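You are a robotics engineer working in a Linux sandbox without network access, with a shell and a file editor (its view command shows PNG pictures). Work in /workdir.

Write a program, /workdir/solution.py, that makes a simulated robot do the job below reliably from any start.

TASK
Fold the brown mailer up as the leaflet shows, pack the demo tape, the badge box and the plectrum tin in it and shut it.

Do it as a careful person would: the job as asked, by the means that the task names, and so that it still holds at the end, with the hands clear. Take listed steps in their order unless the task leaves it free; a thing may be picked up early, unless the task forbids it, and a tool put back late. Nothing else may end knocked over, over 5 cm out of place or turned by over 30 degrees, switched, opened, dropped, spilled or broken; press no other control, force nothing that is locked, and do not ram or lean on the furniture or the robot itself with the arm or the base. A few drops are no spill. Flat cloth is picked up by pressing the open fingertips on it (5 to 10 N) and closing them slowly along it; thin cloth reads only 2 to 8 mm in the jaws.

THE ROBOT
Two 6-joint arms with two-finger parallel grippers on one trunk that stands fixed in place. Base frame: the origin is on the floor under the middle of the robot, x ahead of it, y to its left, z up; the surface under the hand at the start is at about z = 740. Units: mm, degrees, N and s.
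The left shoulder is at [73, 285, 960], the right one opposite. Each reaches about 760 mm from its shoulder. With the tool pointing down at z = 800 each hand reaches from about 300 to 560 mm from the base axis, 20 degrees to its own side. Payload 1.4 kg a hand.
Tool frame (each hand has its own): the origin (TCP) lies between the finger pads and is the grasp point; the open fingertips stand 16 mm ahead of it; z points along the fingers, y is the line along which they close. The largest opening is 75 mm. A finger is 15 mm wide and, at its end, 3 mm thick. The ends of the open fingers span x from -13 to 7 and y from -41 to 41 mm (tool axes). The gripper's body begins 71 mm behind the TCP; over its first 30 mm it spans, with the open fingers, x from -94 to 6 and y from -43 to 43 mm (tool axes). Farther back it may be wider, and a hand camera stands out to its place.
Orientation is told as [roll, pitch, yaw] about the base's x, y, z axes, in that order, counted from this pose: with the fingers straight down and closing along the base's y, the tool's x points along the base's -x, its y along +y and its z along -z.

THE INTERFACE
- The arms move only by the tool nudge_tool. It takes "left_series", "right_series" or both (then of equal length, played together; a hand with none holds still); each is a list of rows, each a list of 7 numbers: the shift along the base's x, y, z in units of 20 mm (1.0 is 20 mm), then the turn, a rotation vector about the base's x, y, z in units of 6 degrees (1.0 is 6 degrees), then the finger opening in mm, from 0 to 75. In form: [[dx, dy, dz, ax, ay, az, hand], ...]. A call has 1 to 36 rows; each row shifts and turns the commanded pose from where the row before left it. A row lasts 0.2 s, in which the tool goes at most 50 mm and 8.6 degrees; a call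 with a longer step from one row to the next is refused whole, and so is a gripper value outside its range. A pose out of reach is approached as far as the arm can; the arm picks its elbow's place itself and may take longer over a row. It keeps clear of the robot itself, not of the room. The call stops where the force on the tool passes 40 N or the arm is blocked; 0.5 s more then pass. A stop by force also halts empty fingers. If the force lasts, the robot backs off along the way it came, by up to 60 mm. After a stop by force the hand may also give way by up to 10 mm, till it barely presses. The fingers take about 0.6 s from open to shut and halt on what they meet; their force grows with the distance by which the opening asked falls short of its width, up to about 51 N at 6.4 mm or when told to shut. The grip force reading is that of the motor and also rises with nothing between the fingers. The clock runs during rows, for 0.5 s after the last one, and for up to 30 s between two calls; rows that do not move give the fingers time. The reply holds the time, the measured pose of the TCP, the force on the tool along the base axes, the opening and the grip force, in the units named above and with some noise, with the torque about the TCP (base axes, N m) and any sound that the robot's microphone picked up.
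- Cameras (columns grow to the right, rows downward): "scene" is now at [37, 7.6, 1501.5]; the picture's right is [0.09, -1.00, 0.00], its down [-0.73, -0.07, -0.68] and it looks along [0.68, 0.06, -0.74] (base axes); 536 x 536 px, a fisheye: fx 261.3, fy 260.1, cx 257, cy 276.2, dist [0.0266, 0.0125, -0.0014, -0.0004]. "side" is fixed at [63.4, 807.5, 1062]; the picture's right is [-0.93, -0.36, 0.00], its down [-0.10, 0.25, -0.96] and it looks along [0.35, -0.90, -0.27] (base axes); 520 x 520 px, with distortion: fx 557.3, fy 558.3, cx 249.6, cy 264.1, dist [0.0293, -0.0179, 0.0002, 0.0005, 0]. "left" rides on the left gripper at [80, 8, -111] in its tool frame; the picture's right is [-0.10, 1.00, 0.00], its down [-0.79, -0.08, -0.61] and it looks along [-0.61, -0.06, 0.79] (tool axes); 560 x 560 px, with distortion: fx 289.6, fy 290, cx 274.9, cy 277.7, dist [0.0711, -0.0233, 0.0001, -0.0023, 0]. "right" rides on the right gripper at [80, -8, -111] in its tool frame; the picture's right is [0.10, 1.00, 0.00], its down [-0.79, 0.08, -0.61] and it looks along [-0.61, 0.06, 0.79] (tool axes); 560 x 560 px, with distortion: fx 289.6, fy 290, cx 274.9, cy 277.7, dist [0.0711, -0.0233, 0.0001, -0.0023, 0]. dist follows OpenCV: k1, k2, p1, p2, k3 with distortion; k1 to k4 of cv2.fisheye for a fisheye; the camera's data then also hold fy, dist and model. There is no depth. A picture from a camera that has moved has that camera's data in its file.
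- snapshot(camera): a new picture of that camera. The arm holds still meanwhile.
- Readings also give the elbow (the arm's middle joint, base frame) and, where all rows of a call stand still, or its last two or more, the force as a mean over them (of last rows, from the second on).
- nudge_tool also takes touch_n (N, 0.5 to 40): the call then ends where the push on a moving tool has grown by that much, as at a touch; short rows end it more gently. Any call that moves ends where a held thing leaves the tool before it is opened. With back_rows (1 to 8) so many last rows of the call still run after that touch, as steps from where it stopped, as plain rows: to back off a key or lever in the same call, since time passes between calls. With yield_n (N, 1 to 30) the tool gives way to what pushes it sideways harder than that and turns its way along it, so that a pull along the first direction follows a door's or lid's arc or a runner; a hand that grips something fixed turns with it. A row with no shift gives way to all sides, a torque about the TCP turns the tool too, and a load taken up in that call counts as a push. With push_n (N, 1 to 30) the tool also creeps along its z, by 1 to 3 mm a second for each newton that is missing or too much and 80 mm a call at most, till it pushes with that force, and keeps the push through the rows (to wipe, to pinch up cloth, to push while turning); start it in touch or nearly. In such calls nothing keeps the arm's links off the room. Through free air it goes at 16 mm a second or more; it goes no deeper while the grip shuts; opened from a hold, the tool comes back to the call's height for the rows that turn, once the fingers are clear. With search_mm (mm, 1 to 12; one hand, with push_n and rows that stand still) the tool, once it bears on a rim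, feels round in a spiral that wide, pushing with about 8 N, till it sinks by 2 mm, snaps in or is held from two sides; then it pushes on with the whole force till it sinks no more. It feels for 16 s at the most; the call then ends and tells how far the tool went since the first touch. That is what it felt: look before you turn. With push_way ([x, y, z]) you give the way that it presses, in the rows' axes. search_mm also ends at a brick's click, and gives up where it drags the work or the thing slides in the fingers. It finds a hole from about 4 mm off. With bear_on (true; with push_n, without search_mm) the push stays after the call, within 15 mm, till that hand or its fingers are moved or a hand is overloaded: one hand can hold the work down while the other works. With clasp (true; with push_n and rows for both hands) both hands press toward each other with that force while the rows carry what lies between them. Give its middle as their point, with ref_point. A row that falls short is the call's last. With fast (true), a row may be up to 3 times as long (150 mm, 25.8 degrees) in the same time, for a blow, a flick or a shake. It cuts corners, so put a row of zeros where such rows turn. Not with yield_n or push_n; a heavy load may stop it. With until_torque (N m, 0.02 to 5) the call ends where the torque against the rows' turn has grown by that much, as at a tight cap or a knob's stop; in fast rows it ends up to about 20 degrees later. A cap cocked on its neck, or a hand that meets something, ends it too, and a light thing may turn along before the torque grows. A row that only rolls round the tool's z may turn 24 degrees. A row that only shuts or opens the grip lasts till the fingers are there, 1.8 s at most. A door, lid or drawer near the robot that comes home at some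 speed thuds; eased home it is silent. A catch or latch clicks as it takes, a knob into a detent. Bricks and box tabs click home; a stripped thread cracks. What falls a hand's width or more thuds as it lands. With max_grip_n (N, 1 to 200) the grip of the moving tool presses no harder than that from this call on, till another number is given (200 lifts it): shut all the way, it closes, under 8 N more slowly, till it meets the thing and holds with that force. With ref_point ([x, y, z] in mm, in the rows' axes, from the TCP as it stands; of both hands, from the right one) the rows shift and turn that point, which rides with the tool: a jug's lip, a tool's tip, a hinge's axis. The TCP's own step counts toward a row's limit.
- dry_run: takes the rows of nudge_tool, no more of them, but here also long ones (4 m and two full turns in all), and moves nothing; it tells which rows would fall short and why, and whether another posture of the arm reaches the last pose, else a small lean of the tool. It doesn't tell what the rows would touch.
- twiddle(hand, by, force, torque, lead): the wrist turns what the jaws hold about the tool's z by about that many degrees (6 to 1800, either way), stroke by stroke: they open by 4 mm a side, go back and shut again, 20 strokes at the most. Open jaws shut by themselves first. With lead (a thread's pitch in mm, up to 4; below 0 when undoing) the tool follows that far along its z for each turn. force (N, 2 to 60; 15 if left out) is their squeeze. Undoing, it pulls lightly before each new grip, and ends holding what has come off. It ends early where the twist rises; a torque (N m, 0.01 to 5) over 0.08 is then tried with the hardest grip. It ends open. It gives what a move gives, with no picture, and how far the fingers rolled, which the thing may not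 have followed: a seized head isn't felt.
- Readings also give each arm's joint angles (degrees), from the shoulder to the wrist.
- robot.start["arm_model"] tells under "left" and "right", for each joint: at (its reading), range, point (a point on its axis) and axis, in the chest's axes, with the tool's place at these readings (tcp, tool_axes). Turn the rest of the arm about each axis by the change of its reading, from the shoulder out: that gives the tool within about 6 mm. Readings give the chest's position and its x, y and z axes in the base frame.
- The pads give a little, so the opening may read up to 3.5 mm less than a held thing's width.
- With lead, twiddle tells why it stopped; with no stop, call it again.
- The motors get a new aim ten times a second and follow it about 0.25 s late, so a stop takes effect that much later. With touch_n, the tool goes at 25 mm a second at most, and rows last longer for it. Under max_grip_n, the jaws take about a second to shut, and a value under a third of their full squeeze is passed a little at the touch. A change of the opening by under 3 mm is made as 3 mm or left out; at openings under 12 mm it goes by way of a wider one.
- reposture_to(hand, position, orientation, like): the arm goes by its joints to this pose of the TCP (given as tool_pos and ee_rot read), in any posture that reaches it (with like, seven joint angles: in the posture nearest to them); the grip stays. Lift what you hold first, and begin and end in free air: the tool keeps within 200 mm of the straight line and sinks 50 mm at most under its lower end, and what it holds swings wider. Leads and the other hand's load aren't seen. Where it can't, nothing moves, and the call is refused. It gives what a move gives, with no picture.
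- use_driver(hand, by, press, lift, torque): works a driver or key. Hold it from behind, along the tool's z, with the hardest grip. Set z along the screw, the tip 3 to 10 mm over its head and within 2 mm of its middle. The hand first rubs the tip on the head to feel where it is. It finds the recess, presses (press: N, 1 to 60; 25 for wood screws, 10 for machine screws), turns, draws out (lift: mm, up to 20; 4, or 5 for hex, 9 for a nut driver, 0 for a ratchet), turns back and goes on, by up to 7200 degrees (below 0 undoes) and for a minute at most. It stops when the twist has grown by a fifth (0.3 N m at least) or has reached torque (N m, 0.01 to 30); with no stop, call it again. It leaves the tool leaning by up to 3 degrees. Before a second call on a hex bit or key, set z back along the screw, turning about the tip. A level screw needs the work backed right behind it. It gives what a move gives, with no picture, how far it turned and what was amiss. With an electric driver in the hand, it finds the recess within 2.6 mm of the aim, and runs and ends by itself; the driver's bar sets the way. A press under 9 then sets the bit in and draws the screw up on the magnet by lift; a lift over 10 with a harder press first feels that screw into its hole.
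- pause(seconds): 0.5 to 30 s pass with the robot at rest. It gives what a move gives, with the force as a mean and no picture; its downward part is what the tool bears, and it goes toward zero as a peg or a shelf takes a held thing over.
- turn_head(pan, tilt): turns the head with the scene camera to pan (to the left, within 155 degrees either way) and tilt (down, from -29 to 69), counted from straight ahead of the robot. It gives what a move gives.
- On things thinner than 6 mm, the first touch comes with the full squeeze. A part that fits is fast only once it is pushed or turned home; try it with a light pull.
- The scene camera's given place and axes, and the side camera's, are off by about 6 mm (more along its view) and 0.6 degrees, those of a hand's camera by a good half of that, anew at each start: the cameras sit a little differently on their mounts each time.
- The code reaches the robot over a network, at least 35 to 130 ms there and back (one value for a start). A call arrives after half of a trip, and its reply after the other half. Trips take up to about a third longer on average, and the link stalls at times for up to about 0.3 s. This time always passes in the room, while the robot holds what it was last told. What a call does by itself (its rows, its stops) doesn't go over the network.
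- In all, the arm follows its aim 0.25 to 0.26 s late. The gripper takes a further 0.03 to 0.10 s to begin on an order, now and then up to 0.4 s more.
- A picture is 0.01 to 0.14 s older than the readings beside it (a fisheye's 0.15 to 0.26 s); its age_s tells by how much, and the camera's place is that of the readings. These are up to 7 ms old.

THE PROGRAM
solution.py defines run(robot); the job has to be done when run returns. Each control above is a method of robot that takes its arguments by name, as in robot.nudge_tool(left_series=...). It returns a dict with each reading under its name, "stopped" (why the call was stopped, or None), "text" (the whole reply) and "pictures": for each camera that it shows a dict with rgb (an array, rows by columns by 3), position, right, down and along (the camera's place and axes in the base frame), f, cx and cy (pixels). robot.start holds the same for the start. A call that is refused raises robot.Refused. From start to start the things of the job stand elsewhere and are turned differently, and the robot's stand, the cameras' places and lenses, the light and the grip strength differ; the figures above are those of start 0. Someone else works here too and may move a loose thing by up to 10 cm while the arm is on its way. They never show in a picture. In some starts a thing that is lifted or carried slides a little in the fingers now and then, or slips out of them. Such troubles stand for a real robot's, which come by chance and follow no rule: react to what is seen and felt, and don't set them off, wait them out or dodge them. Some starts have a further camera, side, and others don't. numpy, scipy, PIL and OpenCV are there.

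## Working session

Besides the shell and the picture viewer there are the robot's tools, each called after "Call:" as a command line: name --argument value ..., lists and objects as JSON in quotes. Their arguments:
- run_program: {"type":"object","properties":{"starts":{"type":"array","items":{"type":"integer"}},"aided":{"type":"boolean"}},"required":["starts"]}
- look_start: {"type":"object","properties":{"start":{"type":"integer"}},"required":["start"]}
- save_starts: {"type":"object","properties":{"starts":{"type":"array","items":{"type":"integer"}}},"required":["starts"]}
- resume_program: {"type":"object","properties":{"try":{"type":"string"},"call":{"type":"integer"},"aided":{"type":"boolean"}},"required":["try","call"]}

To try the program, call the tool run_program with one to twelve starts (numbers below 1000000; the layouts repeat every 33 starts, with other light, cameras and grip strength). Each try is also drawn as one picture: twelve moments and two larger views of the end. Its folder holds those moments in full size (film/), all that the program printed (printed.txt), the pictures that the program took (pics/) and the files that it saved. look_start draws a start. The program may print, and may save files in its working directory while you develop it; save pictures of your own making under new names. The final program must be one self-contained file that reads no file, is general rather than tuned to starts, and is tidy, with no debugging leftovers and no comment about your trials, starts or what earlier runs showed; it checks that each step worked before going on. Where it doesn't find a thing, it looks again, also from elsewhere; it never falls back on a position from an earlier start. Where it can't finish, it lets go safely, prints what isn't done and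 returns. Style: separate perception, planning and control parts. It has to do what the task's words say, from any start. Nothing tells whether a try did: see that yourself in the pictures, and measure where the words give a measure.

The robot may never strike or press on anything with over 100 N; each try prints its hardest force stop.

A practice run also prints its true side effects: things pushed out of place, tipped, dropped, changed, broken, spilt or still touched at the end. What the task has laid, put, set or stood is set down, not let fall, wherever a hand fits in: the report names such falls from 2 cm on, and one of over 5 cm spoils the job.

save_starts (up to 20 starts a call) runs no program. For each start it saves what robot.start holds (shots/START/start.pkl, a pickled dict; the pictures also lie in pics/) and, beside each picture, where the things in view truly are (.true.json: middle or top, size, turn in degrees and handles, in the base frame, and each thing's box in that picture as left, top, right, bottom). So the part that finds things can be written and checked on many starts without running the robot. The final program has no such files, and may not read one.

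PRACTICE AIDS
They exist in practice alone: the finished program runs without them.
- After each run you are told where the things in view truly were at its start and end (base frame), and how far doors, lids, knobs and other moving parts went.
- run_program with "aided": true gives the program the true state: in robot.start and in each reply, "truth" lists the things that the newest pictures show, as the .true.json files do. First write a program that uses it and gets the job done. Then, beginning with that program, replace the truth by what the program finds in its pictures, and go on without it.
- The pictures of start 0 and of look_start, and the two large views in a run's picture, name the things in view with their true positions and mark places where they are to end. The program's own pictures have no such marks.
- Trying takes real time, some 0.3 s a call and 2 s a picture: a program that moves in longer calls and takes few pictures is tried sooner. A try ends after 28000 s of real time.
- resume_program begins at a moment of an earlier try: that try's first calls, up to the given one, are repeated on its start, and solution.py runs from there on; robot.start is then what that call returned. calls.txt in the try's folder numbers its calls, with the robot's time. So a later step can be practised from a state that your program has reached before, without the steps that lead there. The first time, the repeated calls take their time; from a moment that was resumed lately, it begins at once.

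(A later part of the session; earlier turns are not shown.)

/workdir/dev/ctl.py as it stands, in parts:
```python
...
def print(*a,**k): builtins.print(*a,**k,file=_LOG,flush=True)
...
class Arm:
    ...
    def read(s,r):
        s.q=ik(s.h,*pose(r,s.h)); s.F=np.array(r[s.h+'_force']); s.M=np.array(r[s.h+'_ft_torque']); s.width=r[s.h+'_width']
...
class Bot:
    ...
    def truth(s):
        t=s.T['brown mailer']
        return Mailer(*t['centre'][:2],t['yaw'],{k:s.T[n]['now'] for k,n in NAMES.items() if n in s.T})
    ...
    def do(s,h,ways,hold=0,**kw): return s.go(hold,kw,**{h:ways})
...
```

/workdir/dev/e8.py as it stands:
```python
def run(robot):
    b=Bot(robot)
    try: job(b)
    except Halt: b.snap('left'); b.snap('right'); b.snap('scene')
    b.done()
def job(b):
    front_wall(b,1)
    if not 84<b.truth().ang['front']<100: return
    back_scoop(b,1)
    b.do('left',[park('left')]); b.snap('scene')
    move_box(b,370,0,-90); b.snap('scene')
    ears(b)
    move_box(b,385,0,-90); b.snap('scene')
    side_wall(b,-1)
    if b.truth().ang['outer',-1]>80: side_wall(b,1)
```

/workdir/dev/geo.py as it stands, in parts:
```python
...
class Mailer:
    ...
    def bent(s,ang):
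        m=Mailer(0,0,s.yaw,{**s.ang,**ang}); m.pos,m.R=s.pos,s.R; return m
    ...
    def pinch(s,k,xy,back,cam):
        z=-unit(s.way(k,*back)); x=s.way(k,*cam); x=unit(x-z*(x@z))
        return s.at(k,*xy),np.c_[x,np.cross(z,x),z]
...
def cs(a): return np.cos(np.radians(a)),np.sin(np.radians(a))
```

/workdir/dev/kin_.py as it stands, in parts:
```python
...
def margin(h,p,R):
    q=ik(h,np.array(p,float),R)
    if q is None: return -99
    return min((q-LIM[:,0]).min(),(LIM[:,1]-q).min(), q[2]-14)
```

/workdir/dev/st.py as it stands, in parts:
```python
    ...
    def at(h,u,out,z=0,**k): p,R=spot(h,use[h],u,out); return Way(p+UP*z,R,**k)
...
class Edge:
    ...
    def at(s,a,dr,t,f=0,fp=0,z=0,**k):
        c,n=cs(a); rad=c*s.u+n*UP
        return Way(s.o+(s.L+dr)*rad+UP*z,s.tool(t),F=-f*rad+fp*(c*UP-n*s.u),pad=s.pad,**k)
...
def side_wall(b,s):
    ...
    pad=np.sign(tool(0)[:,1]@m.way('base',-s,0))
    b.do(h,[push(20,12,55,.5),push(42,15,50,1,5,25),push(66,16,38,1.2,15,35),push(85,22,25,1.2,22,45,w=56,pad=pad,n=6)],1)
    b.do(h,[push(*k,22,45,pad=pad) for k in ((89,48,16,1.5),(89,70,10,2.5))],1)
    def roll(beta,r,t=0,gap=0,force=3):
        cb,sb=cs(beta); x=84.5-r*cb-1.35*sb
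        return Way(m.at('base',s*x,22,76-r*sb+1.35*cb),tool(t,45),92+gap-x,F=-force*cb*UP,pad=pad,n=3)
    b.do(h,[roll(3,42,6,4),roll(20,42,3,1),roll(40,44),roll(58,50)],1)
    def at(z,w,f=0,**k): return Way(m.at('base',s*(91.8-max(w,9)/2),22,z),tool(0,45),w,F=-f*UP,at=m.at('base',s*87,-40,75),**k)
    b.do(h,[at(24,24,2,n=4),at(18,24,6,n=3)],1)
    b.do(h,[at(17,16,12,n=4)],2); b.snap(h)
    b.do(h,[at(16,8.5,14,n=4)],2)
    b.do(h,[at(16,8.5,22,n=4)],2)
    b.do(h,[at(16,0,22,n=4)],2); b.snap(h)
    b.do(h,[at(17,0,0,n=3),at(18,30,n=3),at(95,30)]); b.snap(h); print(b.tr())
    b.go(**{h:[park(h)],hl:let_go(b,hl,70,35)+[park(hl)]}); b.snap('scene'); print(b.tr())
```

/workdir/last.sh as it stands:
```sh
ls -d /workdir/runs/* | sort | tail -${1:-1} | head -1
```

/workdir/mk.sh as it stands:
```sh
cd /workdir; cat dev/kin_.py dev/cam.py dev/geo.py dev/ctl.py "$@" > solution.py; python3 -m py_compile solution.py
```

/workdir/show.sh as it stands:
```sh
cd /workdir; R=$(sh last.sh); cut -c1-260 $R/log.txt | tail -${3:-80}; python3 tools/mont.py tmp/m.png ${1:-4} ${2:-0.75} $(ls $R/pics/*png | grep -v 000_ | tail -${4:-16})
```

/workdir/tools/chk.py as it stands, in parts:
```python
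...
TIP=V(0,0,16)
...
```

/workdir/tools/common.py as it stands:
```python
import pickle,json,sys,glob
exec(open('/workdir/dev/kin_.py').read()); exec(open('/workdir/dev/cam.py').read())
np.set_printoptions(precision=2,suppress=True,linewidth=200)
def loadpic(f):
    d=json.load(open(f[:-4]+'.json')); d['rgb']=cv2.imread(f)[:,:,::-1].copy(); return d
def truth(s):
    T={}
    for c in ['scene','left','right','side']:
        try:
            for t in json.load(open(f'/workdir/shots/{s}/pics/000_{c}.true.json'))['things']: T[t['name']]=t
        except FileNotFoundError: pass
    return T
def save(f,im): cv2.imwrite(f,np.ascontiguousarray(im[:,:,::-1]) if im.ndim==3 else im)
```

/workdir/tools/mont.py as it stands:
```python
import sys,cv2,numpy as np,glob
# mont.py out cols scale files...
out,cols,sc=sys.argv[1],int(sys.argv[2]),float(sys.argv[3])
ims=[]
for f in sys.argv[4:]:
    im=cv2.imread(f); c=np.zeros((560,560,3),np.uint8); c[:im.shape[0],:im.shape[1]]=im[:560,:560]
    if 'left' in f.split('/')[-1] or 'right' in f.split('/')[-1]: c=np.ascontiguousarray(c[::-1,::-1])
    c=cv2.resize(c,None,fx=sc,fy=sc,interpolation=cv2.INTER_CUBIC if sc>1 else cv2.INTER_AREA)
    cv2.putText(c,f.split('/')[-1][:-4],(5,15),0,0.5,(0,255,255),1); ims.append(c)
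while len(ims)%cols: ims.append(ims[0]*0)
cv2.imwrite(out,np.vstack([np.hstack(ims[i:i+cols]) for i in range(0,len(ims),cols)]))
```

Call:
resume_program --try "027_start31" --call 30 --aided true

```text
start 31: the program ran to its end; ended at 398 s after 125 calls; force stops 0; side effects: none; picture: runs/049_start31/film.png
truly, at the start (base frame, mm): brown mailer middle [425.0, -23.0, 741.0], turned -86.0 degrees; demo tape middle [535.0, 317.0, 775.0], turned -55.0 degrees; brown mailer inside top [429.0, -23.0, 743.0], turned -86.0 degrees; badge box middle [358.0, -341.0, 749.0], turned 90.0 degrees; plectrum tin middle [563.0, -209.0, 748.0], turned 96.0 degrees; brown mailer left front ear middle [326.0, 82.0, 741.0], turned to -0.0 degrees (shut 90.0, open 0.0); brown mailer left outer wall middle [416.0, 104.0, 741.0], turned to -0.0 degrees (shut 90.0, open 0.0); brown mailer left wall top middle [413.0, 144.0, 741.0], turned to 0.0 degrees (shut 90.0, open 0.0); brown mailer front wall middle [333.0, -30.0, 741.0], turned to -0.0 degrees (shut 90.0, open 0.0); brown mailer left inner wall middle [410.0, 183.0, 741.0], turned to 0.0 degrees (shut 90.0, open 0.0); brown mailer right front ear middle [342.0, -142.0, 741.0], turned to -0.0 degrees (shut 90.0, open 0.0); brown mailer right inner wall middle [441.0, -229.0, 741.0], turned to 0.0 degrees (shut 90.0, open 0.0); brown mailer right wall top middle [438.0, -190.0, 741.0], turned to 0.0 degrees (shut 90.0, open 0.0); brown mailer right outer wall middle [435.0, -150.0, 741.0], turned to -0.0 degrees (shut 90.0, open 0.0); brown mailer left back ear middle [508.0, 96.0, 741.0], turned to 0.0 degrees (shut 90.0, open 0.0); brown mailer back wall middle [518.0, -16.0, 741.0], turned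 to -0.0 degrees (shut 90.0, open 0.0)
truly, at the end (base frame, mm): brown mailer middle [379.0, -4.0, 741.0], turned -87.0 degrees; demo tape middle [377.0, 469.0, 775.0], turned 21.0 degrees; brown mailer inside top [383.0, -4.0, 743.0], turned -87.0 degrees; badge box middle [341.0, -495.0, 749.0], turned -180.0 degrees; plectrum tin middle [445.0, -492.0, 748.0], turned 0.0 degrees; brown mailer left wall top middle [371.0, 131.0, 802.0], turned to 50.5 degrees (shut 90.0, open 0.0); brown mailer left inner wall middle [374.0, 96.0, 814.0], turned to 64.6 degrees (shut 90.0, open 0.0); brown mailer right wall top middle [385.0, -91.0, 814.0], turned to 90.6 degrees (shut 90.0, open 0.0); brown mailer left lid wing middle [467.0, 108.0, 853.0], turned to -1.3 degrees (shut 90.0, open 0.0); brown mailer left outer wall middle [373.0, 110.0, 770.0], turned to 51.5 degrees (shut 90.0, open 0.0); brown mailer right front ear middle [352.0, -93.0, 777.0], turned to 89.5 degrees (shut 90.0, open 0.0); brown mailer right lid wing middle [480.0, -105.0, 853.0], turned to -1.2 degrees (shut 90.0, open 0.0); brown mailer right outer wall middle [385.0, -95.0, 778.0], turned to 89.6 degrees (shut 90.0, open 0.0); brown mailer left front ear middle [342.0, 82.0, 777.0], turned to 89.3 degrees (shut 90.0, open 0.0); brown mailer right inner wall middle [384.0, -88.0, 778.0], turned to 88.8 degrees (shut 90.0, open 0.0); brown mailer left back ear middle [405.0, 86.0, 776.0], turned to 88.1 degrees (shut 90.0, open 0.0)
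truly, parts that move: brown mailer left front ear turns from 90 (shut) to 0 (open) degrees: -0 at the start, -27.9 to 152.1 on the way, 89.3 at the end; brown mailer left outer wall turns from 90 (shut) to 0 (open) degrees: -0 at the start, -2.7 to 90.3 on the way, 51.5 at the end; brown mailer left wall top turns from 90 (shut) to 0 (open) degrees: 0 at the start, -0.6 to 96.6 on the way, 50.5 at the end; brown mailer front wall turns from 90 (shut) to 0 (open) degrees: -0 at the start, -0 to 147.3 on the way, 84.6 at the end; brown mailer left inner wall turns from 90 (shut) to 0 (open) degrees: 0 at the start, -0.1 to 111.7 on the way, 64.6 at the end; brown mailer right front ear turns from 90 (shut) to 0 (open) degrees: -0 at the start, -27.9 to 152.4 on the way, 89.5 at the end; brown mailer right inner wall turns from 90 (shut) to 0 (open) degrees: 0 at the start, -0.1 to 103.3 on the way, 88.8 at the end; brown mailer right wall top turns from 90 (shut) to 0 (open) degrees: 0 at the start, -0.5 to 95 on the way, 90.6 at the end
```

```bash
cd /workdir; R=$(sh last.sh); cut -c1-200 $R/log.txt | head -19; echo ...; cut -c1-200 $R/log.txt | tail -n +20 | tail -42
```

```text
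resumed /workdir/runs/027_start31/state.pkl 30
31 l(23,13,-6) F(0,1,22) e(-7,5,-8) r(1,1,-0) w0.0 [365 -103 -3]   
32 r(-32,-144,77) F(1,1,1) e(-2,-1,-1) r(-0,0,-0) w75.0 [365 -103 -3]   
33 r(-31,-127,-4) F(-2,-7,0) e(-1,3,-1) r(1,0,-0) w75.0 [365 -103 -3]   
34 r(-25,-84,43) F(0,-1,0) e(5,34,4) r(7,-1,0) w75.0 [365 -103 -3] front=5  
35 r(-32,-127,46) F(2,2,-1) e(-2,4,-1) r(1,0,-0) w75.0 [365 -103 -3]   
36 r(-31,-126,-3) F(-1,-7,1) e(-1,4,-1) r(1,0,-0) w75.0 [365 -103 -3]   
37 r(-30,-110,38) F(1,-6,-0) e(0,8,-1) r(1,-0,-0) w75.0 [365 -103 -3] front=40  
38 r(-35,-144,9) F(0,0,0) e(-5,0,-2) r(-0,1,0) w75.0 [365 -103 -3] front=16  
39 r(-32,-119,1) F(1,-1,-1) e(-2,1,-2) r(-0,0,-0) w0.0 [365 -102 -3] front=14  
40 r(-29,-60,54) F(2,-3,-1) e(1,1,-1) r(0,-0,-0) w0.0 [365 -102 -3] front=88  
41 r(-31,-15,34) F(0,-4,5) e(-1,-1,-0) r(-0,0,-0) w0.0 [365 -102 -3] front=138 fear+=-4 fear-=-4  
42 r(-32,-11,28) F(-1,-7,12) e(-2,-4,7) r(0,1,-1) w0.0 [365 -102 -3] front=145 fear+=-22 fear-=-22  
43 rest 3 [365 -102 -3] front=147 fear+=-28 fear-=-28
44 r(-30,-95,93) F(0,-0,-1) e(-1,1,1) r(0,0,0) w0.0 [365 -102 -4] front=84 fear+=-12 fear-=-12  
45 r(-48,-261,209) F(-1,-0,0) e(-1,1,0) r(0,0,-0) w0.0 l(-98,457,210) F(1,0,1) e(-0,1,1) r(0,-0,0) w0.0 [365 -102 -4]   
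[365 -102 -4] 
47 r(-23,-59,49) F(1,-0,1) e(-3,2,1) r(0,0,-0) w49.6 [365 -102 -4]   
48 r(-24,-61,48) F(-1,-1,2) e(-3,1,-0) r(-0,0,-0) w2.5 [366 -101 -4]   
...
[368 -2 -91] 
110 l(-363,-77,209) F(1,-0,-1) e(-2,-3,1) r(0,0,-0) w29.8 r(356,-62,209) F(-0,-1,-2) e(-3,-1,0) r(-0,-0,0) w0.0 [368 -2 -91] back?=77 lid?=-44 wing+=-1 bear-?=88 top-=0  
move ('left', -1, 0) 1 55.0
112 l(-0,-62,46) F(0,-0,0) e(-0,-1,-2) r(-0,0,-0) w49.9 [368 -2 -91] front=84 back=77 lid=-44 wing+?=-1 bear-=88 wing-?=-1  
113 l(-1,-60,45) F(2,1,2) e(-1,1,-2) r(0,0,-0) w2.5 [368 -2 -91]   
114 l(0,-58,48) F(-2,-2,0) e(0,-2,-0) r(0,0,-0) w2.5 [382 0 -90 T1] front=85 back=75  
115 l(-359,-83,207) F(-1,2,0) e(1,-1,-1) r(0,0,-0) w50.5 [382 0 -90] front?=85 back?=75 lid?=-44 bear+?=91 wing+=-1 wing-=-1  
117 r(86,39,55) F(-1,-1,0) e(-2,-1,1) r(-0,-0,0) w40.0 [382 0 -90] front=85 back=75 lid=-44 bear+=91 top-?=0 wing-?=-1  
118 r(89,37,54) F(-1,-0,1) e(-1,-2,0) r(-0,-0,0) w1.9 [382 2 -89] bear+=90  
119 r(95,23,49) F(-0,-0,2) e(-1,-3,1) r(-0,-0,0) w1.9 l(-275,-9,79) F(-0,-1,1) e(-1,-3,-1) r(-0,0,-0) w0.0 [383 1 -90 T8] back=89 bear+=89 outer+=8 fear-?=90 bear-?=88 top-=0  
120 l(-217,-6,13) F(-1,1,-0) e(-1,-1,-1) r(-0,0,0) w0.0 [382 1 -90 T8] bear+=90  
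121 r(87,19,47) F(-1,-0,12) e(-2,-3,-1) r(-1,0,-0) w1.9 [384 1 -89 T1] back=90 bear+=91 outer+=1 outer-=10 top-=6 inner-=5  
122 l(-84,16,124) F(-0,2,0) e(1,-3,1) r(-0,-0,-0) w56.4 [386 2 -90 T1] front?=85 lid?=-44 bear+=89 fear-=90 bear-=90 outer-=90 top-=8 inner-=7 wing-=-1  
123 l(-49,17,92) F(-2,-1,1) e(-3,-2,-4) r(-0,1,0) w56.4 [386 2 -90] bear+=90 top-=58 inner-=13  
124 l(-60,19,35) F(-0,-0,2) e(-3,1,1) r(1,1,-0) w34.1 [386 2 -91] front=85 back=91 bear+=89 top-=97 inner-=52 wing-?=-1  
125 l(-82,18,22) F(0,-1,8) e(-1,2,4) r(1,-0,0) w24.5 [387 0 -91] front?=85 outer+=0 fear-=89 outer-=89 top-=92 inner-=72  
126 l(-85,16,21) F(-2,-1,18) e(2,1,4) r(0,-1,0) w19.2 [388 -1 -91] fear-=90 outer-=90 top-=80 inner-=88  
128 l(-86,16,21) F(-0,0,18) e(4,1,4) r(0,-1,-0) w16.7 [388 -1 -91] outer-=89 top-=77 inner-=94  
129 l(-89,13,17) F(-1,-0,26) e(1,-2,1) r(-0,-1,-0) w16.1 [388 -1 -91] top-=76 inner-=96  
130 l(-89,12,17) F(0,-1,24) e(1,-2,1) r(-1,-1,-0) w15.8 [388 -1 -91] top-=75 inner-=97  
132 l(-82,15,93) F(-1,0,-2) e(-3,-1,-2) r(0,0,0) w30.4 [387 -1 -91] top-=74 inner-=98 wing-=-1  
[387 -1 -91] 
134 l(-360,-98,210) F(-1,1,-1) e(-1,-4,1) r(-0,-0,-0) w30.4 r(359,-82,207) F(-0,-1,-0) e(-2,-0,-2) r(-0,0,0) w35.0 [388 -1 -91] back?=91 bear-?=90  
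[388 -1 -91] 
136 l(-90,-11,40) F(-0,-0,0) e(-3,-6,-2) r(-1,0,0) w39.4 [388 -1 -91] front=85 back=91 lid=-44 outer+?=0 wing+?=-1 bear-=90  
137 l(-91,-10,40) F(-0,-0,1) e(-2,-5,-2) r(-0,0,-0) w8.4 [388 -3 -91] outer-=90 top-=68 inner-=112  
138 l(-95,-10,40) F(1,0,1) e(-2,-5,-2) r(-1,0,-0) w8.4 r(273,-8,79) F(0,-0,0) e(-2,-3,-1) r(-0,-0,0) w0.0 [388 -1 -91 T9] fear+?=90 bear+?=89  
139 r(216,-7,13) F(0,-0,-2) e(-1,-2,-1) r(-0,0,-0) w0.0 [388 -1 -91 T9] lid?=-44  
140 l(-90,-13,39) F(-1,-4,12) e(-2,-5,-3) r(-1,1,-0) w8.4 [390 -1 -91] outer+=10 top+=6 inner+=6  
141 r(84,17,123) F(1,1,0) e(-3,-3,-0) r(-0,1,0) w56.4 [390 0 -90] front?=85 back?=91 fear+=90 bear+=90 outer+=90 top+=8 inner+=7 wing+=-1 top-=69 inner-=111 wing-?=-1  
142 r(49,19,93) F(2,-1,1) e(1,-2,-3) r(-1,-1,-1) w56.4 [390 0 -90] top+=56 inner+=14 top-=68 inner-=112  
143 r(59,21,36) F(0,-1,4) e(1,0,1) r(1,-0,-0) w33.5 [390 0 -90] back=90 top+=95 inner+=53 wing+?=-1  
144 r(81,23,25) F(1,-4,11) e(-1,2,7) r(2,-0,-0) w24.8 [390 0 -90] inner+=67  
146 r(86,19,19) F(0,-0,13) e(-1,0,2) r(0,0,0) w16.4 [392 1 -90] top+=89 inner+=91 top-=69 inner-=111  ['left@5', 'heard: click, click']
148 r(88,19,18) F(-1,-0,17) e(-1,0,3) r(0,0,1) w8.7 [392 1 -90] top+=91 inner+=90  
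149 r(89,16,16) F(-1,-2,21) e(-1,-3,-0) r(-0,-0,1) w8.7 [392 1 -90]   
150 r(89,16,15) F(-0,-1,22) e(-0,-3,-1) r(-1,-0,1) w8.7 [392 1 -90]   
152 r(80,17,93) F(1,1,-1) e(1,-2,-2) r(-0,-0,0) w29.8 [392 1 -90] back?=90 inner+=89 wing+=-1  
[392 1 -90] 
154 r(349,-100,204) F(0,0,-2) e(-2,-2,-4) r(-1,1,0) w29.8 l(-366,-63,206) F(-0,1,-1) e(1,-3,-3) r(-0,-0,-0) w35.3 [379 -4 -87] bear+?=90 fear-=89 bear-=88 outer-=52 top-=50 inner-=65 wing-=-1  
[379 -4 -87] 
END [379 -4 -87] front?=85 back?=90 lid?=-44 fear+=90 bear+?=90 outer+=90 top+=91 inner+=89 wing+=-1 fear-=89 bear-=88 outer-=52 top-=50 inner-=65 wing-=-1 real 419 sim 398
```

```bash
cd /workdir; python3 - <<'E'
s=open('dev/st.py').read()
old=s[s.index("    b.do(h,[at(24,24,2,n=4),at(18,24,6,n=3)],1)"):s.index("    b.do(h,[at(17,0,0,n=3),at(18,30,n=3)")]
new='''    b.do(h,[at(28,24,1,n=4)],1)
    b.do(h,[at(28,0,0,n=1)],max_grip_n=12)
    b.do(h,[at(18,0,8,n=3)],1)
    b.do(h,[at(17,0,18,n=3)],1)
'''
s=s.replace(old,new)
s=s.replace("at(18,30,n=3),at(95,30)])","at(18,30,n=3),at(95,30)],max_grip_n=200)")
open('dev/st.py','w').write(s)
s=open('dev/e8.py').read()
s=s[:s.index('def job')]+'''def job(b):
    side_wall(b,-1)
    if b.truth().ang['outer',-1]>80: side_wall(b,1)
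'''
open('dev/e8.py','w').write(s)
E
sh mk.sh dev/st.py dev/e8.py
```

```text
(no output)
```

Call:
resume_program --try "049_start31" --call 115 --aided true

```text
start 31: the program ran to its end; ended at 358 s after 16 calls; force stops 0; side effects: none; picture: runs/050_start31/film.png
truly, at the start (base frame, mm): brown mailer middle [425.0, -23.0, 741.0], turned -86.0 degrees; demo tape middle [535.0, 317.0, 775.0], turned -55.0 degrees; brown mailer inside top [429.0, -23.0, 743.0], turned -86.0 degrees; badge box middle [358.0, -341.0, 749.0], turned 90.0 degrees; plectrum tin middle [563.0, -209.0, 748.0], turned 96.0 degrees; brown mailer left front ear middle [326.0, 82.0, 741.0], turned to -0.0 degrees (shut 90.0, open 0.0); brown mailer left outer wall middle [416.0, 104.0, 741.0], turned to -0.0 degrees (shut 90.0, open 0.0); brown mailer left wall top middle [413.0, 144.0, 741.0], turned to 0.0 degrees (shut 90.0, open 0.0); brown mailer front wall middle [333.0, -30.0, 741.0], turned to -0.0 degrees (shut 90.0, open 0.0); brown mailer left inner wall middle [410.0, 183.0, 741.0], turned to 0.0 degrees (shut 90.0, open 0.0); brown mailer right front ear middle [342.0, -142.0, 741.0], turned to -0.0 degrees (shut 90.0, open 0.0); brown mailer right inner wall middle [441.0, -229.0, 741.0], turned to 0.0 degrees (shut 90.0, open 0.0); brown mailer right wall top middle [438.0, -190.0, 741.0], turned to 0.0 degrees (shut 90.0, open 0.0); brown mailer right outer wall middle [435.0, -150.0, 741.0], turned to -0.0 degrees (shut 90.0, open 0.0); brown mailer left back ear middle [508.0, 96.0, 741.0], turned to 0.0 degrees (shut 90.0, open 0.0); brown mailer back wall middle [518.0, -16.0, 741.0], turned to -0.0 degrees (shut 90.0, open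 0.0)
truly, at the end (base frame, mm): brown mailer middle [386.0, 0.0, 741.0], turned -90.0 degrees; demo tape middle [377.0, 469.0, 775.0], turned 21.0 degrees; brown mailer inside top [390.0, 0.0, 743.0], turned -90.0 degrees; badge box middle [341.0, -495.0, 749.0], turned -180.0 degrees; plectrum tin middle [445.0, -492.0, 748.0], turned 0.0 degrees; brown mailer right inner wall middle [386.0, -206.0, 743.0], turned to 0.4 degrees (shut 90.0, open 0.0); brown mailer left wall top middle [387.0, 136.0, 801.0], turned to 56.2 degrees (shut 90.0, open 0.0); brown mailer left inner wall middle [386.0, 106.0, 825.0], turned to 37.6 degrees (shut 90.0, open 0.0); brown mailer right wall top middle [386.0, -167.0, 742.0], turned to -0.1 degrees (shut 90.0, open 0.0); brown mailer left outer wall middle [386.0, 114.0, 770.0], turned to 50.8 degrees (shut 90.0, open 0.0); brown mailer left front ear middle [352.0, 88.0, 779.0], turned to 89.2 degrees (shut 90.0, open 0.0); brown mailer right outer wall middle [386.0, -127.0, 742.0], turned to 0.6 degrees (shut 90.0, open 0.0); brown mailer right front ear middle [351.0, -87.0, 779.0], turned to 90.3 degrees (shut 90.0, open 0.0); brown mailer right lid wing middle [505.0, -107.0, 842.0], turned to -1.3 degrees (shut 90.0, open 0.0); brown mailer left lid wing middle [505.0, 107.0, 842.0], turned to -1.3 degrees (shut 90.0, open 0.0); brown mailer left back ear middle [426.0, 89.0, 781.0], turned to 88.1 degrees (shut 90.0, open 0.0)
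truly, parts that move: brown mailer left front ear turns from 90 (shut) to 0 (open) degrees: -0 at the start, -27.9 to 152.1 on the way, 89.2 at the end; brown mailer left outer wall turns from 90 (shut) to 0 (open) degrees: -0 at the start, -2.7 to 90.3 on the way, 50.8 at the end; brown mailer left wall top turns from 90 (shut) to 0 (open) degrees: 0 at the start, -0.6 to 97.2 on the way, 56.2 at the end; brown mailer front wall turns from 90 (shut) to 0 (open) degrees: -0 at the start, -0 to 147.3 on the way, 85.5 at the end; brown mailer left inner wall turns from 90 (shut) to 0 (open) degrees: 0 at the start, 0 to 38 on the way, 37.6 at the end; brown mailer right front ear turns from 90 (shut) to 0 (open) degrees: -0 at the start, -27.9 to 152.4 on the way, 90.3 at the end; brown mailer right inner wall turns from 90 (shut) to 0 (open) degrees: 0 at the start, -0.1 to 1.7 on the way, 0.4 at the end; brown mailer right wall top turns from 90 (shut) to 0 (open) degrees: 0 at the start, -0.5 to 1.1 on the way, -0.1 at the end
```

```bash
cd /workdir; sh show.sh 3 0.7 34 4 | cut -c1-170
```

```text
resumed /workdir/runs/049_start31/state.pkl 115
116 r(86,39,55) F(-1,1,0) e(-1,-1,1) r(-0,-0,-0) w40.0 [382 0 -90] front=85 back=75 lid=-44 fear+=90 bear+=91 wing+=-1 fear-=90 bear-=88 top-?=0 wing-?=-1  
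117 r(88,37,55) F(1,-1,2) e(-1,-2,0) r(-0,-0,-0) w1.9 [382 1 -89] bear+=90  
118 r(95,24,49) F(-0,0,4) e(-0,-3,1) r(-1,-1,0) w1.9 l(-276,-7,79) F(1,0,1) e(-1,-2,-1) r(-0,0,-0) w0.0 [382 0 -90 T8] back=89 outer+=8 fear-?=90 bear-?=88 top-=0  
119 l(-217,-7,13) F(1,-0,1) e(-1,-2,-1) r(-0,0,0) w0.0 [382 1 -90 T8]   
120 r(87,19,47) F(-2,-0,13) e(-2,-4,-1) r(-1,0,-0) w1.9 [384 1 -89 T1] back=91 bear+=91 outer+=1 outer-=10 top-=6  
121 l(-84,16,124) F(-1,1,-1) e(1,-3,0) r(-0,-0,-1) w56.4 [386 2 -90] front?=85 lid?=-44 bear+=89 fear-=90 bear-=90 outer-=90 top-=8 wing-=-1  
122 l(-49,17,92) F(-3,-1,1) e(-4,-2,-5) r(-0,1,0) w56.4 [386 2 -90] top-=58  
123 l(-61,18,35) F(-1,0,3) e(-3,0,1) r(1,1,-0) w33.2 [387 1 -90] front=85 top-=97 wing-?=-1  
124 l(-82,20,33) F(-1,-2,4) e(-2,1,5) r(1,1,0) w23.6 [386 1 -90] front=86 outer+=0  
125 l(-83,20,33) F(1,-1,3) e(5,2,5) r(1,-1,-1) w22.6 [387 1 -90] top-=96  
126 l(-83,18,29) F(-1,-9,19) e(5,2,11) r(1,-1,-1) w22.9 [387 1 -91]   
127 l(-83,17,24) F(-2,-9,25) e(5,1,7) r(1,-0,-1) w23.6 [387 1 -91]   
128 l(-78,20,94) F(-1,0,-0) e(-0,1,-1) r(-0,-0,-0) w29.8 [386 0 -90] front?=86 bear+=90 outer+=1 fear-=89 bear-=88 outer-=60 top-=64 wing-=-1  
[386 0 -90] inner-?=38
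130 l(-361,-88,209) F(0,0,-1) e(-1,-2,0) r(0,0,-0) w29.8 r(360,-88,207) F(0,1,0) e(0,-2,-1) r(-0,-0,0) w35.0 [386 0 -90] back?=91 bear+?=90 outer-=51 top-=56 inner-=38  
[386 0 -90] 
END [386 0 -90] front?=86 back?=91 lid?=-44 fear+=90 bear+?=90 outer+=1 wing+=-1 fear-=89 bear-=88 outer-=51 top-=56 inner-=38 wing-=-1 real 43 sim 358
```

```bash
cd /workdir; python3 - <<'E'
s=open('dev/st.py').read()
old=s[s.index("    b.do(h,[at(28,24,1,n=4)],1)"):s.index("    b.do(h,[at(17,0,0,n=3),at(18,30,n=3)")]
new='''    b.do(h,[at(24,26,1,n=3)])
    b.do(h,[at(34,0,0,n=3)],2)
    b.do(h,[at(28,0,0,n=2)],1,max_grip_n=6)
    b.do(h,[at(18,0,8,n=3)],1)
    b.do(h,[at(17,0,18,n=3)],1)
'''
s=s.replace(old,new)
open('dev/st.py','w').write(s)
E
sh mk.sh dev/st.py dev/e8.py
```

```text
(no output)
```

Call:
resume_program --try "049_start31" --call 115 --aided true

```text
start 31: the program ran to its end; ended at 392 s after 34 calls; force stops 0; side effects: none; picture: runs/051_start31/film.png
truly, at the start (base frame, mm): brown mailer middle [425.0, -23.0, 741.0], turned -86.0 degrees; demo tape middle [535.0, 317.0, 775.0], turned -55.0 degrees; brown mailer inside top [429.0, -23.0, 743.0], turned -86.0 degrees; badge box middle [358.0, -341.0, 749.0], turned 90.0 degrees; plectrum tin middle [563.0, -209.0, 748.0], turned 96.0 degrees; brown mailer left front ear middle [326.0, 82.0, 741.0], turned to -0.0 degrees (shut 90.0, open 0.0); brown mailer left outer wall middle [416.0, 104.0, 741.0], turned to -0.0 degrees (shut 90.0, open 0.0); brown mailer left wall top middle [413.0, 144.0, 741.0], turned to 0.0 degrees (shut 90.0, open 0.0); brown mailer front wall middle [333.0, -30.0, 741.0], turned to -0.0 degrees (shut 90.0, open 0.0); brown mailer left inner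 wall middle [410.0, 183.0, 741.0], turned to 0.0 degrees (shut 90.0, open 0.0); brown mailer right front ear middle [342.0, -142.0, 741.0], turned to -0.0 degrees (shut 90.0, open 0.0); brown mailer right inner wall middle [441.0, -229.0, 741.0], turned to 0.0 degrees (shut 90.0, open 0.0); brown mailer right wall top middle [438.0, -190.0, 741.0], turned to 0.0 degrees (shut 90.0, open 0.0); brown mailer right outer wall middle [435.0, -150.0, 741.0], turned to -0.0 degrees (shut 90.0, open 0.0); brown mailer left back ear middle [508.0, 96.0, 741.0], turned to 0.0 degrees (shut 90.0, open 0.0); brown mailer back wall middle [518.0, -16.0, 741.0], turned to -0.0 degrees (shut 90.0, open 0.0)
truly, at the end (base frame, mm): brown mailer middle [390.0, 1.0, 741.0], turned -88.0 degrees; demo tape middle [377.0, 469.0, 775.0], turned 21.0 degrees; brown mailer inside top [394.0, 1.0, 743.0], turned -88.0 degrees; badge box middle [341.0, -495.0, 749.0], turned -180.0 degrees; plectrum tin middle [445.0, -492.0, 748.0], turned 0.0 degrees; brown mailer left wall top middle [387.0, 89.0, 815.0], turned to 81.3 degrees (shut 90.0, open 0.0); brown mailer right wall top middle [392.0, -87.0, 815.0], turned to 87.3 degrees (shut 90.0, open 0.0); brown mailer left lid wing middle [483.0, 111.0, 853.0], turned to -1.3 degrees (shut 90.0, open 0.0); brown mailer left front ear middle [355.0, 88.0, 777.0], turned to 89.5 degrees (shut 90.0, open 0.0); brown mailer right front ear middle [360.0, -87.0, 777.0], turned to 89.5 degrees (shut 90.0, open 0.0); brown mailer left outer wall middle [387.0, 92.0, 778.0], turned to 89.7 degrees (shut 90.0, open 0.0); brown mailer right lid wing middle [489.0, -103.0, 853.0], turned to -1.2 degrees (shut 90.0, open 0.0); brown mailer right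 outer wall middle [392.0, -90.0, 778.0], turned to 89.6 degrees (shut 90.0, open 0.0); brown mailer left inner wall middle [387.0, 85.0, 780.0], turned to 98.1 degrees (shut 90.0, open 0.0); brown mailer right inner wall middle [392.0, -83.0, 779.0], turned to 92.1 degrees (shut 90.0, open 0.0); brown mailer left back ear middle [419.0, 90.0, 777.0], turned to 89.5 degrees (shut 90.0, open 0.0)
truly, parts that move: brown mailer left front ear turns from 90 (shut) to 0 (open) degrees: -0 at the start, -0 to 90.3 on the way, 89.5 at the end; brown mailer left outer wall turns from 90 (shut) to 0 (open) degrees: -0 at the start, -0 to 90.3 on the way, 89.7 at the end; brown mailer left wall top turns from 90 (shut) to 0 (open) degrees: 0 at the start, -0.5 to 97.4 on the way, 81.3 at the end; brown mailer front wall turns from 90 (shut) to 0 (open) degrees: -0 at the start, -0 to 88 on the way, 87 at the end; brown mailer left inner wall turns from 90 (shut) to 0 (open) degrees: 0 at the start, 0 to 112.5 on the way, 98.1 at the end; brown mailer right front ear turns from 90 (shut) to 0 (open) degrees: -0 at the start, -0 to 90.4 on the way, 89.5 at the end; brown mailer right inner wall turns from 90 (shut) to 0 (open) degrees: 0 at the start, 0 to 105.8 on the way, 92.1 at the end; brown mailer right wall top turns from 90 (shut) to 0 (open) degrees: 0 at the start, -0.1 to 99.2 on the way, 87.3 at the end
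```

```bash
cd /workdir; sh show.sh 3 0.7 31 4 | cut -c1-170
```

```text
120 r(87,19,47) F(-1,-0,12) e(-2,-4,-1) r(-1,0,-0) w1.9 [384 1 -89 T1] bear+=91 outer+=1 outer-=10 top-=6 inner-=5  
121 l(-84,15,124) F(-0,0,0) e(1,-3,0) r(-0,-0,-0) w56.4 [386 2 -90] front?=85 back=91 lid?=-44 bear+=90 fear-=90 bear-=90 outer-=90 top-=8 inner-=7 wing-=-1  
122 l(-49,17,92) F(-3,-1,1) e(-4,-2,-4) r(-1,0,0) w56.4 [386 2 -90] top-=58 inner-=14  
123 l(-60,20,36) F(-0,-0,4) e(-3,1,2) r(0,1,-0) w33.5 [386 1 -90] front=86 bear+=89 top-=97 inner-=51 wing-?=-1  
124 l(-82,20,28) F(-1,-3,8) e(-2,2,4) r(1,1,0) w24.5 [386 0 -90] front?=86 bear+=90 outer+=0 inner-=65  
125 l(-90,22,31) F(4,2,-3) e(2,1,-3) r(1,0,-1) w8.4 [385 -3 -89] bear+=91 top-=68 inner-=112  
126 l(-90,22,30) F(1,-2,3) e(2,1,2) r(1,-0,-1) w9.0 [385 -3 -89]   
127 l(-89,22,22) F(1,-2,11) e(2,1,4) r(1,0,-1) w9.3 [385 -3 -89] top-=80 inner-=101  
128 l(-90,20,19) F(1,-4,21) e(2,-1,2) r(0,0,-1) w9.3 [385 -3 -89] inner-=100  ['heard: click, click']
129 l(-83,21,92) F(-0,1,-2) e(-2,-0,-3) r(0,0,0) w29.4 [385 -3 -89] top-=81 inner-=99 wing-=-1  
[385 -3 -89] 
131 l(-365,-82,209) F(1,1,-1) e(-1,-3,0) r(-0,-0,-0) w29.4 r(354,-92,207) F(-1,-1,-1) e(-1,-1,-1) r(-0,-0,0) w35.0 [385 -3 -89] back?=91  
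[385 -3 -89] 
133 l(-90,-10,39) F(0,-1,0) e(-3,-5,-3) r(-1,0,-0) w39.7 [385 -3 -89] front=88 back=91 lid=-44 wing+?=-1  
134 l(-90,-10,39) F(0,-0,1) e(-2,-4,-3) r(-0,0,-0) w8.7 [386 -4 -89] back=90  
135 l(-96,-10,39) F(1,1,1) e(-2,-4,-3) r(-0,0,-0) w8.7 r(273,-9,79) F(-0,0,2) e(-2,-3,-1) r(-0,0,-0) w0.0 [386 -3 -89 T9] fear+?=90 bear+?=91  
136 r(217,-7,13) F(1,0,-1) e(-0,-1,-1) r(-0,0,0) w0.0 [386 -3 -89 T9] lid?=-44  
137 l(-89,-13,38) F(-2,-3,11) e(-3,-5,-4) r(-1,1,-0) w8.7 [388 -2 -89] outer+=10 top+=6 inner+=5  
138 r(83,16,124) F(1,1,1) e(-3,-3,0) r(-0,1,0) w55.8 [389 -2 -88] front?=88 back?=90 fear+=90 bear+=91 outer+=90 top+=8 inner+=7 wing+=-1 wing-?=-1  
139 r(48,18,93) F(1,0,1) e(2,-2,-4) r(-1,-1,-0) w55.8 [389 -2 -88] top+=57 inner+=14  
140 r(58,20,36) F(0,-0,3) e(1,0,1) r(0,-0,-0) w33.5 [389 -2 -88] back=90 bear+=90 top+=99 inner+=48 wing+?=-1  
141 r(81,21,31) F(2,-3,6) e(1,2,7) r(1,-1,-0) w24.5 [389 -1 -88] inner+=61  
142 r(89,21,34) F(-2,1,-3) e(-2,3,-0) r(1,0,-0) w8.4 [390 1 -88] front=87 back?=90 top+=74 inner+=106  
143 r(89,22,32) F(0,-1,5) e(-2,3,4) r(1,0,-0) w9.3 [389 1 -88]   
144 r(89,21,21) F(-1,-1,9) e(-2,2,3) r(1,-0,0) w9.3 [389 1 -88] front?=87 back=89 top+=84 inner+=96  ['heard: click, click']
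145 r(88,18,18) F(-1,-1,20) e(-2,-1,1) r(0,-0,0) w9.3 [389 1 -88] top+=87 inner+=94  
146 r(81,19,95) F(1,0,-1) e(1,0,-0) r(0,-0,-0) w29.4 [390 1 -88] back?=89 inner+=92 wing+=-1  
[390 1 -88] 
148 r(358,-105,208) F(-1,-0,-2) e(-0,-3,-0) r(-0,0,-0) w29.4 l(-362,-82,206) F(-0,-2,-0) e(0,-4,-2) r(0,0,0) w34.7 [390 1 -88] bear+?=90 inner-=98 wing-=-1  
[390 1 -88] 
END [390 1 -88] front?=87 back?=89 lid?=-44 fear+=90 bear+?=90 outer+=90 top+=87 inner+=92 wing+=-1 fear-=90 bear-=90 outer-=90 top-=81 inner-=98 wing-=-1 real 97 sim 392
```

View /workdir/tmp/m.png

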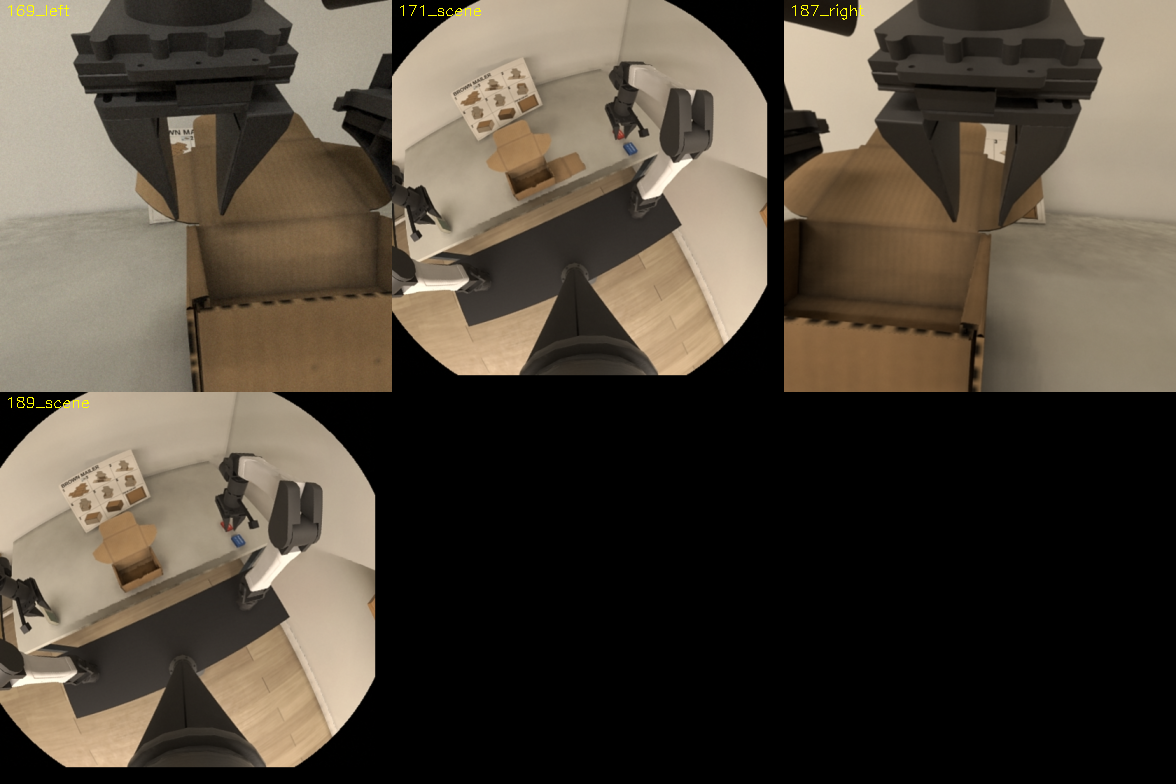

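```bash
cd /workdir; ls runs/051_start31/pics; tail -3 runs/051_start31/calls.txt; ls start0/pics; cat tools/ortho.py; ls runs/00[1-5]*/pics | head -40
```

```text
169_left.json
169_left.png
171_scene.json
171_scene.png
187_right.json
187_right.png
189_scene.json
189_scene.png
147 387.9 s snapshot
148 391.7 s nudge_tool
149 391.7 s snapshot
000_left.json
000_left.png
000_right.json
000_right.png
000_scene.json
000_scene.png
000_side.json
000_side.png
exec(open('/workdir/tools/common.py').read()); exec(open('/workdir/dev/flat.py').read())
ims=[]; S=5.0
xs=np.arange(1000,50,-S); ys=np.arange(750,-750,-S)
X,Y=np.meshgrid(xs,ys,indexing='ij')
px=lambda p:(int((750-p[1])/S),int((1000-p[0])/S))
for s in range(int(sys.argv[1]),int(sys.argv[2])):
    c=Cam(loadpic(f'/workdir/shots/{s}/pics/000_scene.png')); im=c.sample(np.stack([X,Y,X*0+740],-1)).copy(); T=truth(s)
    m=T['brown mailer']; P=POLY@Rz(m['yaw'])[:2,:2].T+m['centre'][:2]
    cv2.polylines(im,[np.array([px(p) for p in P])],True,(255,255,0),1)
    for n,col in (('demo tape',(0,255,0)),('badge box',(0,0,255)),('plectrum tin',(255,0,0))):
        if n in T:
            t=T[n]; P=np.array([[1,1],[1,-1],[-1,-1],[-1,1]])*t['size'][:2]/2@Rz(t['yaw'])[:2,:2].T+t['centre'][:2]
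            cv2.polylines(im,[np.array([px(p) for p in P])],True,col,1)
    for x in range(200,1000,200):
        for y in range(-600,601,300): cv2.circle(im,px((x,y)),1,(255,0,255),-1)
    cv2.putText(im,str(s),(3,14),0,.5,(255,0,0),2); ims.append(im)
while len(ims)%5: ims.append(ims[0]*0)
save('/workdir/tmp/m.png',np.vstack([np.hstack(ims[i:i+5]) for i in range(0,len(ims),5)]))
runs/003_start0/pics:
000_left.json
000_left.png
000_right.json
000_right.png
000_scene.json
000_scene.png
000_side.json
000_side.png
003_left.json
003_left.png
005_left.json
005_left.png
008_left.json
008_left.png
010_scene.json
010_scene.png
011_side.json
011_side.png

runs/004_start0/pics:
000_left.json
000_left.png
000_right.json
000_right.png
000_scene.json
000_scene.png
000_side.json
000_side.png
002_right.json
002_right.png
004_right.json
004_right.png
007_right.json
007_right.png
010_right.json
010_right.png
013_right.json
013_right.png
015_right.json
```

```bash
cd /workdir; python3 - <<'E'
import cv2,numpy as np
ims=[cv2.imread(f'runs/003_start0/pics/{n}_left.png') for n in ('003','005','008')]
cv2.imwrite('tmp/m.png',np.hstack([cv2.resize(cv2.rotate(i,cv2.ROTATE_180),None,fx=.6,fy=.6) for i in ims]))
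E
```

```text
(no output)
```

View /workdir/tmp/m.png

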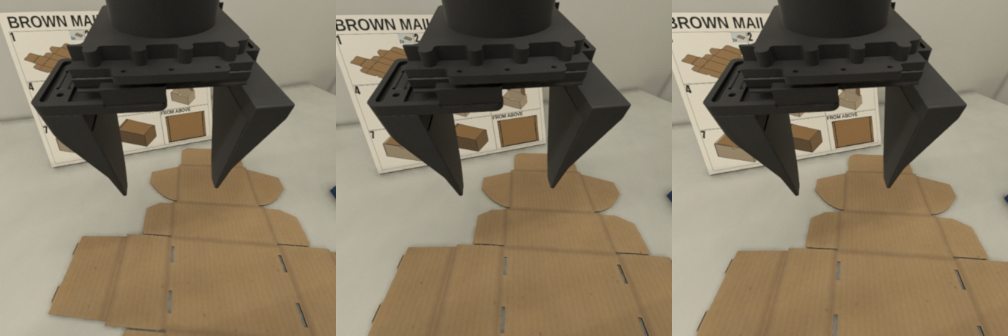

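```bash
cd /workdir; python3 - <<'E'
import cv2,numpy as np,glob
fs=sorted(glob.glob('runs/00[1-9]*/pics/*_[lr]*.png')+glob.glob('runs/01[0-2]*/pics/*_[lr]*.png'))
sc=[]
for f in fs:
    i=cv2.imread(f); g=i.min(2); sc.append(((g>185).mean()*cv2.Laplacian(g,cv2.CV_32F).std(),f))
sc.sort(reverse=True); print(sc[:4])
cv2.imwrite('tmp/m.png',np.hstack([cv2.rotate(cv2.imread(f),cv2.ROTATE_180) for _,f in sc[:2]]))
E
```

```text
[(np.float64(2.669840805019651), 'runs/004_start0/pics/004_right.png'), (np.float64(2.0229687292083183), 'runs/005_start24/pics/026_right.png'), (np.float64(1.9052386775552008), 'runs/005_start24/pics/023_right.png'), (np.float64(1.8435862770098812), 'runs/005_start24/pics/016_right.png')]
```

View /workdir/tmp/m.png

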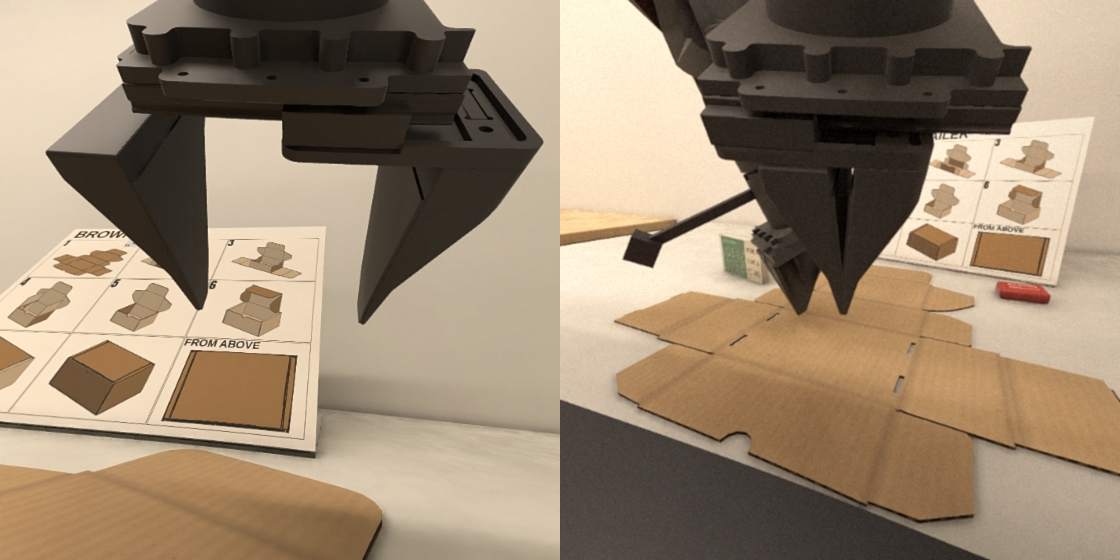

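```bash
cd /workdir; cat > tmp/p5.py <<'E'
exec(open('/workdir/tools/chk.py').read())
import sys
base={'front':87,'back':89}
for s in (1,-1): base.update({('fear',s):90,('bear',s):90,('outer',s):90,('top',s):90,('inner',s):90})
s=-1;h='left'
def wp(m,psi,cam): c,n=cs(psi); return m.pinch(('wing',s),(s*122,196),(s*n,c),(cam*s*c,-cam*n))
for X,Y in ((350,0),(385,0),(385,60)):
  for cam in (-1,1):
    for psi in (30,45,60):
        m0=Mailer(X,Y,-90,base); out=[]
        for lam,a in ((-45,0),(-20,0),(0,0),(0,45),(0,90),(0,130),(0,158),(15,158),(-15,158)):
            p,R=wp(m0.bent({'lid':lam,('wing',s):a}),psi,cam); out.append(margin(h,p-R@TIP,R))
            if lam==-45: out.append(margin(h,p-R@TIP-50*R[:,2],R))
        print(X,Y,cam,psi,np.array(out))
E
python3 tmp/p5.py
```

```text
350 0 -1 30 [-99. -99.  12.  19. -43. -15.  28.  -3.  14. -99.]
350 0 -1 45 [-20. -99.  19.  24. -44. -15.  27. -23.  -6. -99.]
350 0 -1 60 [ -7. -22.  26.  28. -48. -20.  21. -99. -99. -99.]
350 0 1 30 [-99. -99.   5.  38.  57.  55.  26.   2.  -7. -99.]
350 0 1 45 [-99. -99.  13.  44.  39.  48.  26. -14. -22. -99.]
350 0 1 60 [-99. -99.  21.  29.  24.  35.  14. -99. -41. -99.]
385 0 -1 30 [-99. -99.   4.  20. -41. -20.  28. -12.  12. -99.]
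385 0 -1 45 [-99. -99.  13.  24. -42. -21.  28. -99. -10. -99.]
385 0 -1 60 [-20. -99.  19.  28. -46. -27.  25. -99. -99. -99.]
385 0 1 30 [-99. -99.  -7.  34.  60.  55.  25.  -3.  -2. -99.]
385 0 1 45 [-99. -99.   5.  41.  47.  53.  27. -24. -17. -99.]
385 0 1 60 [-99. -99.  13.  28.  31.  39.  22. -99. -37. -99.]
385 60 -1 30 [-99. -99.  -0.  30. -29. -29.  24.   8.  26. -99.]
385 60 -1 45 [-99. -99.   4.  33. -31. -30.  30.  -2.  11. -99.]
385 60 -1 60 [-33. -99.   5.  29. -36. -35.  29. -18. -12. -99.]
385 60 1 30 [-99. -99.  -9.  30.  59.  59.  34.  10.   6. -99.]
385 60 1 45 [-99. -99.  -3.  32.  44.  44.  39.  -1.  -9. -99.]
385 60 1 60 [-99. -99.  -2.  23.  29.  29.  29. -18. -31. -99.]
```

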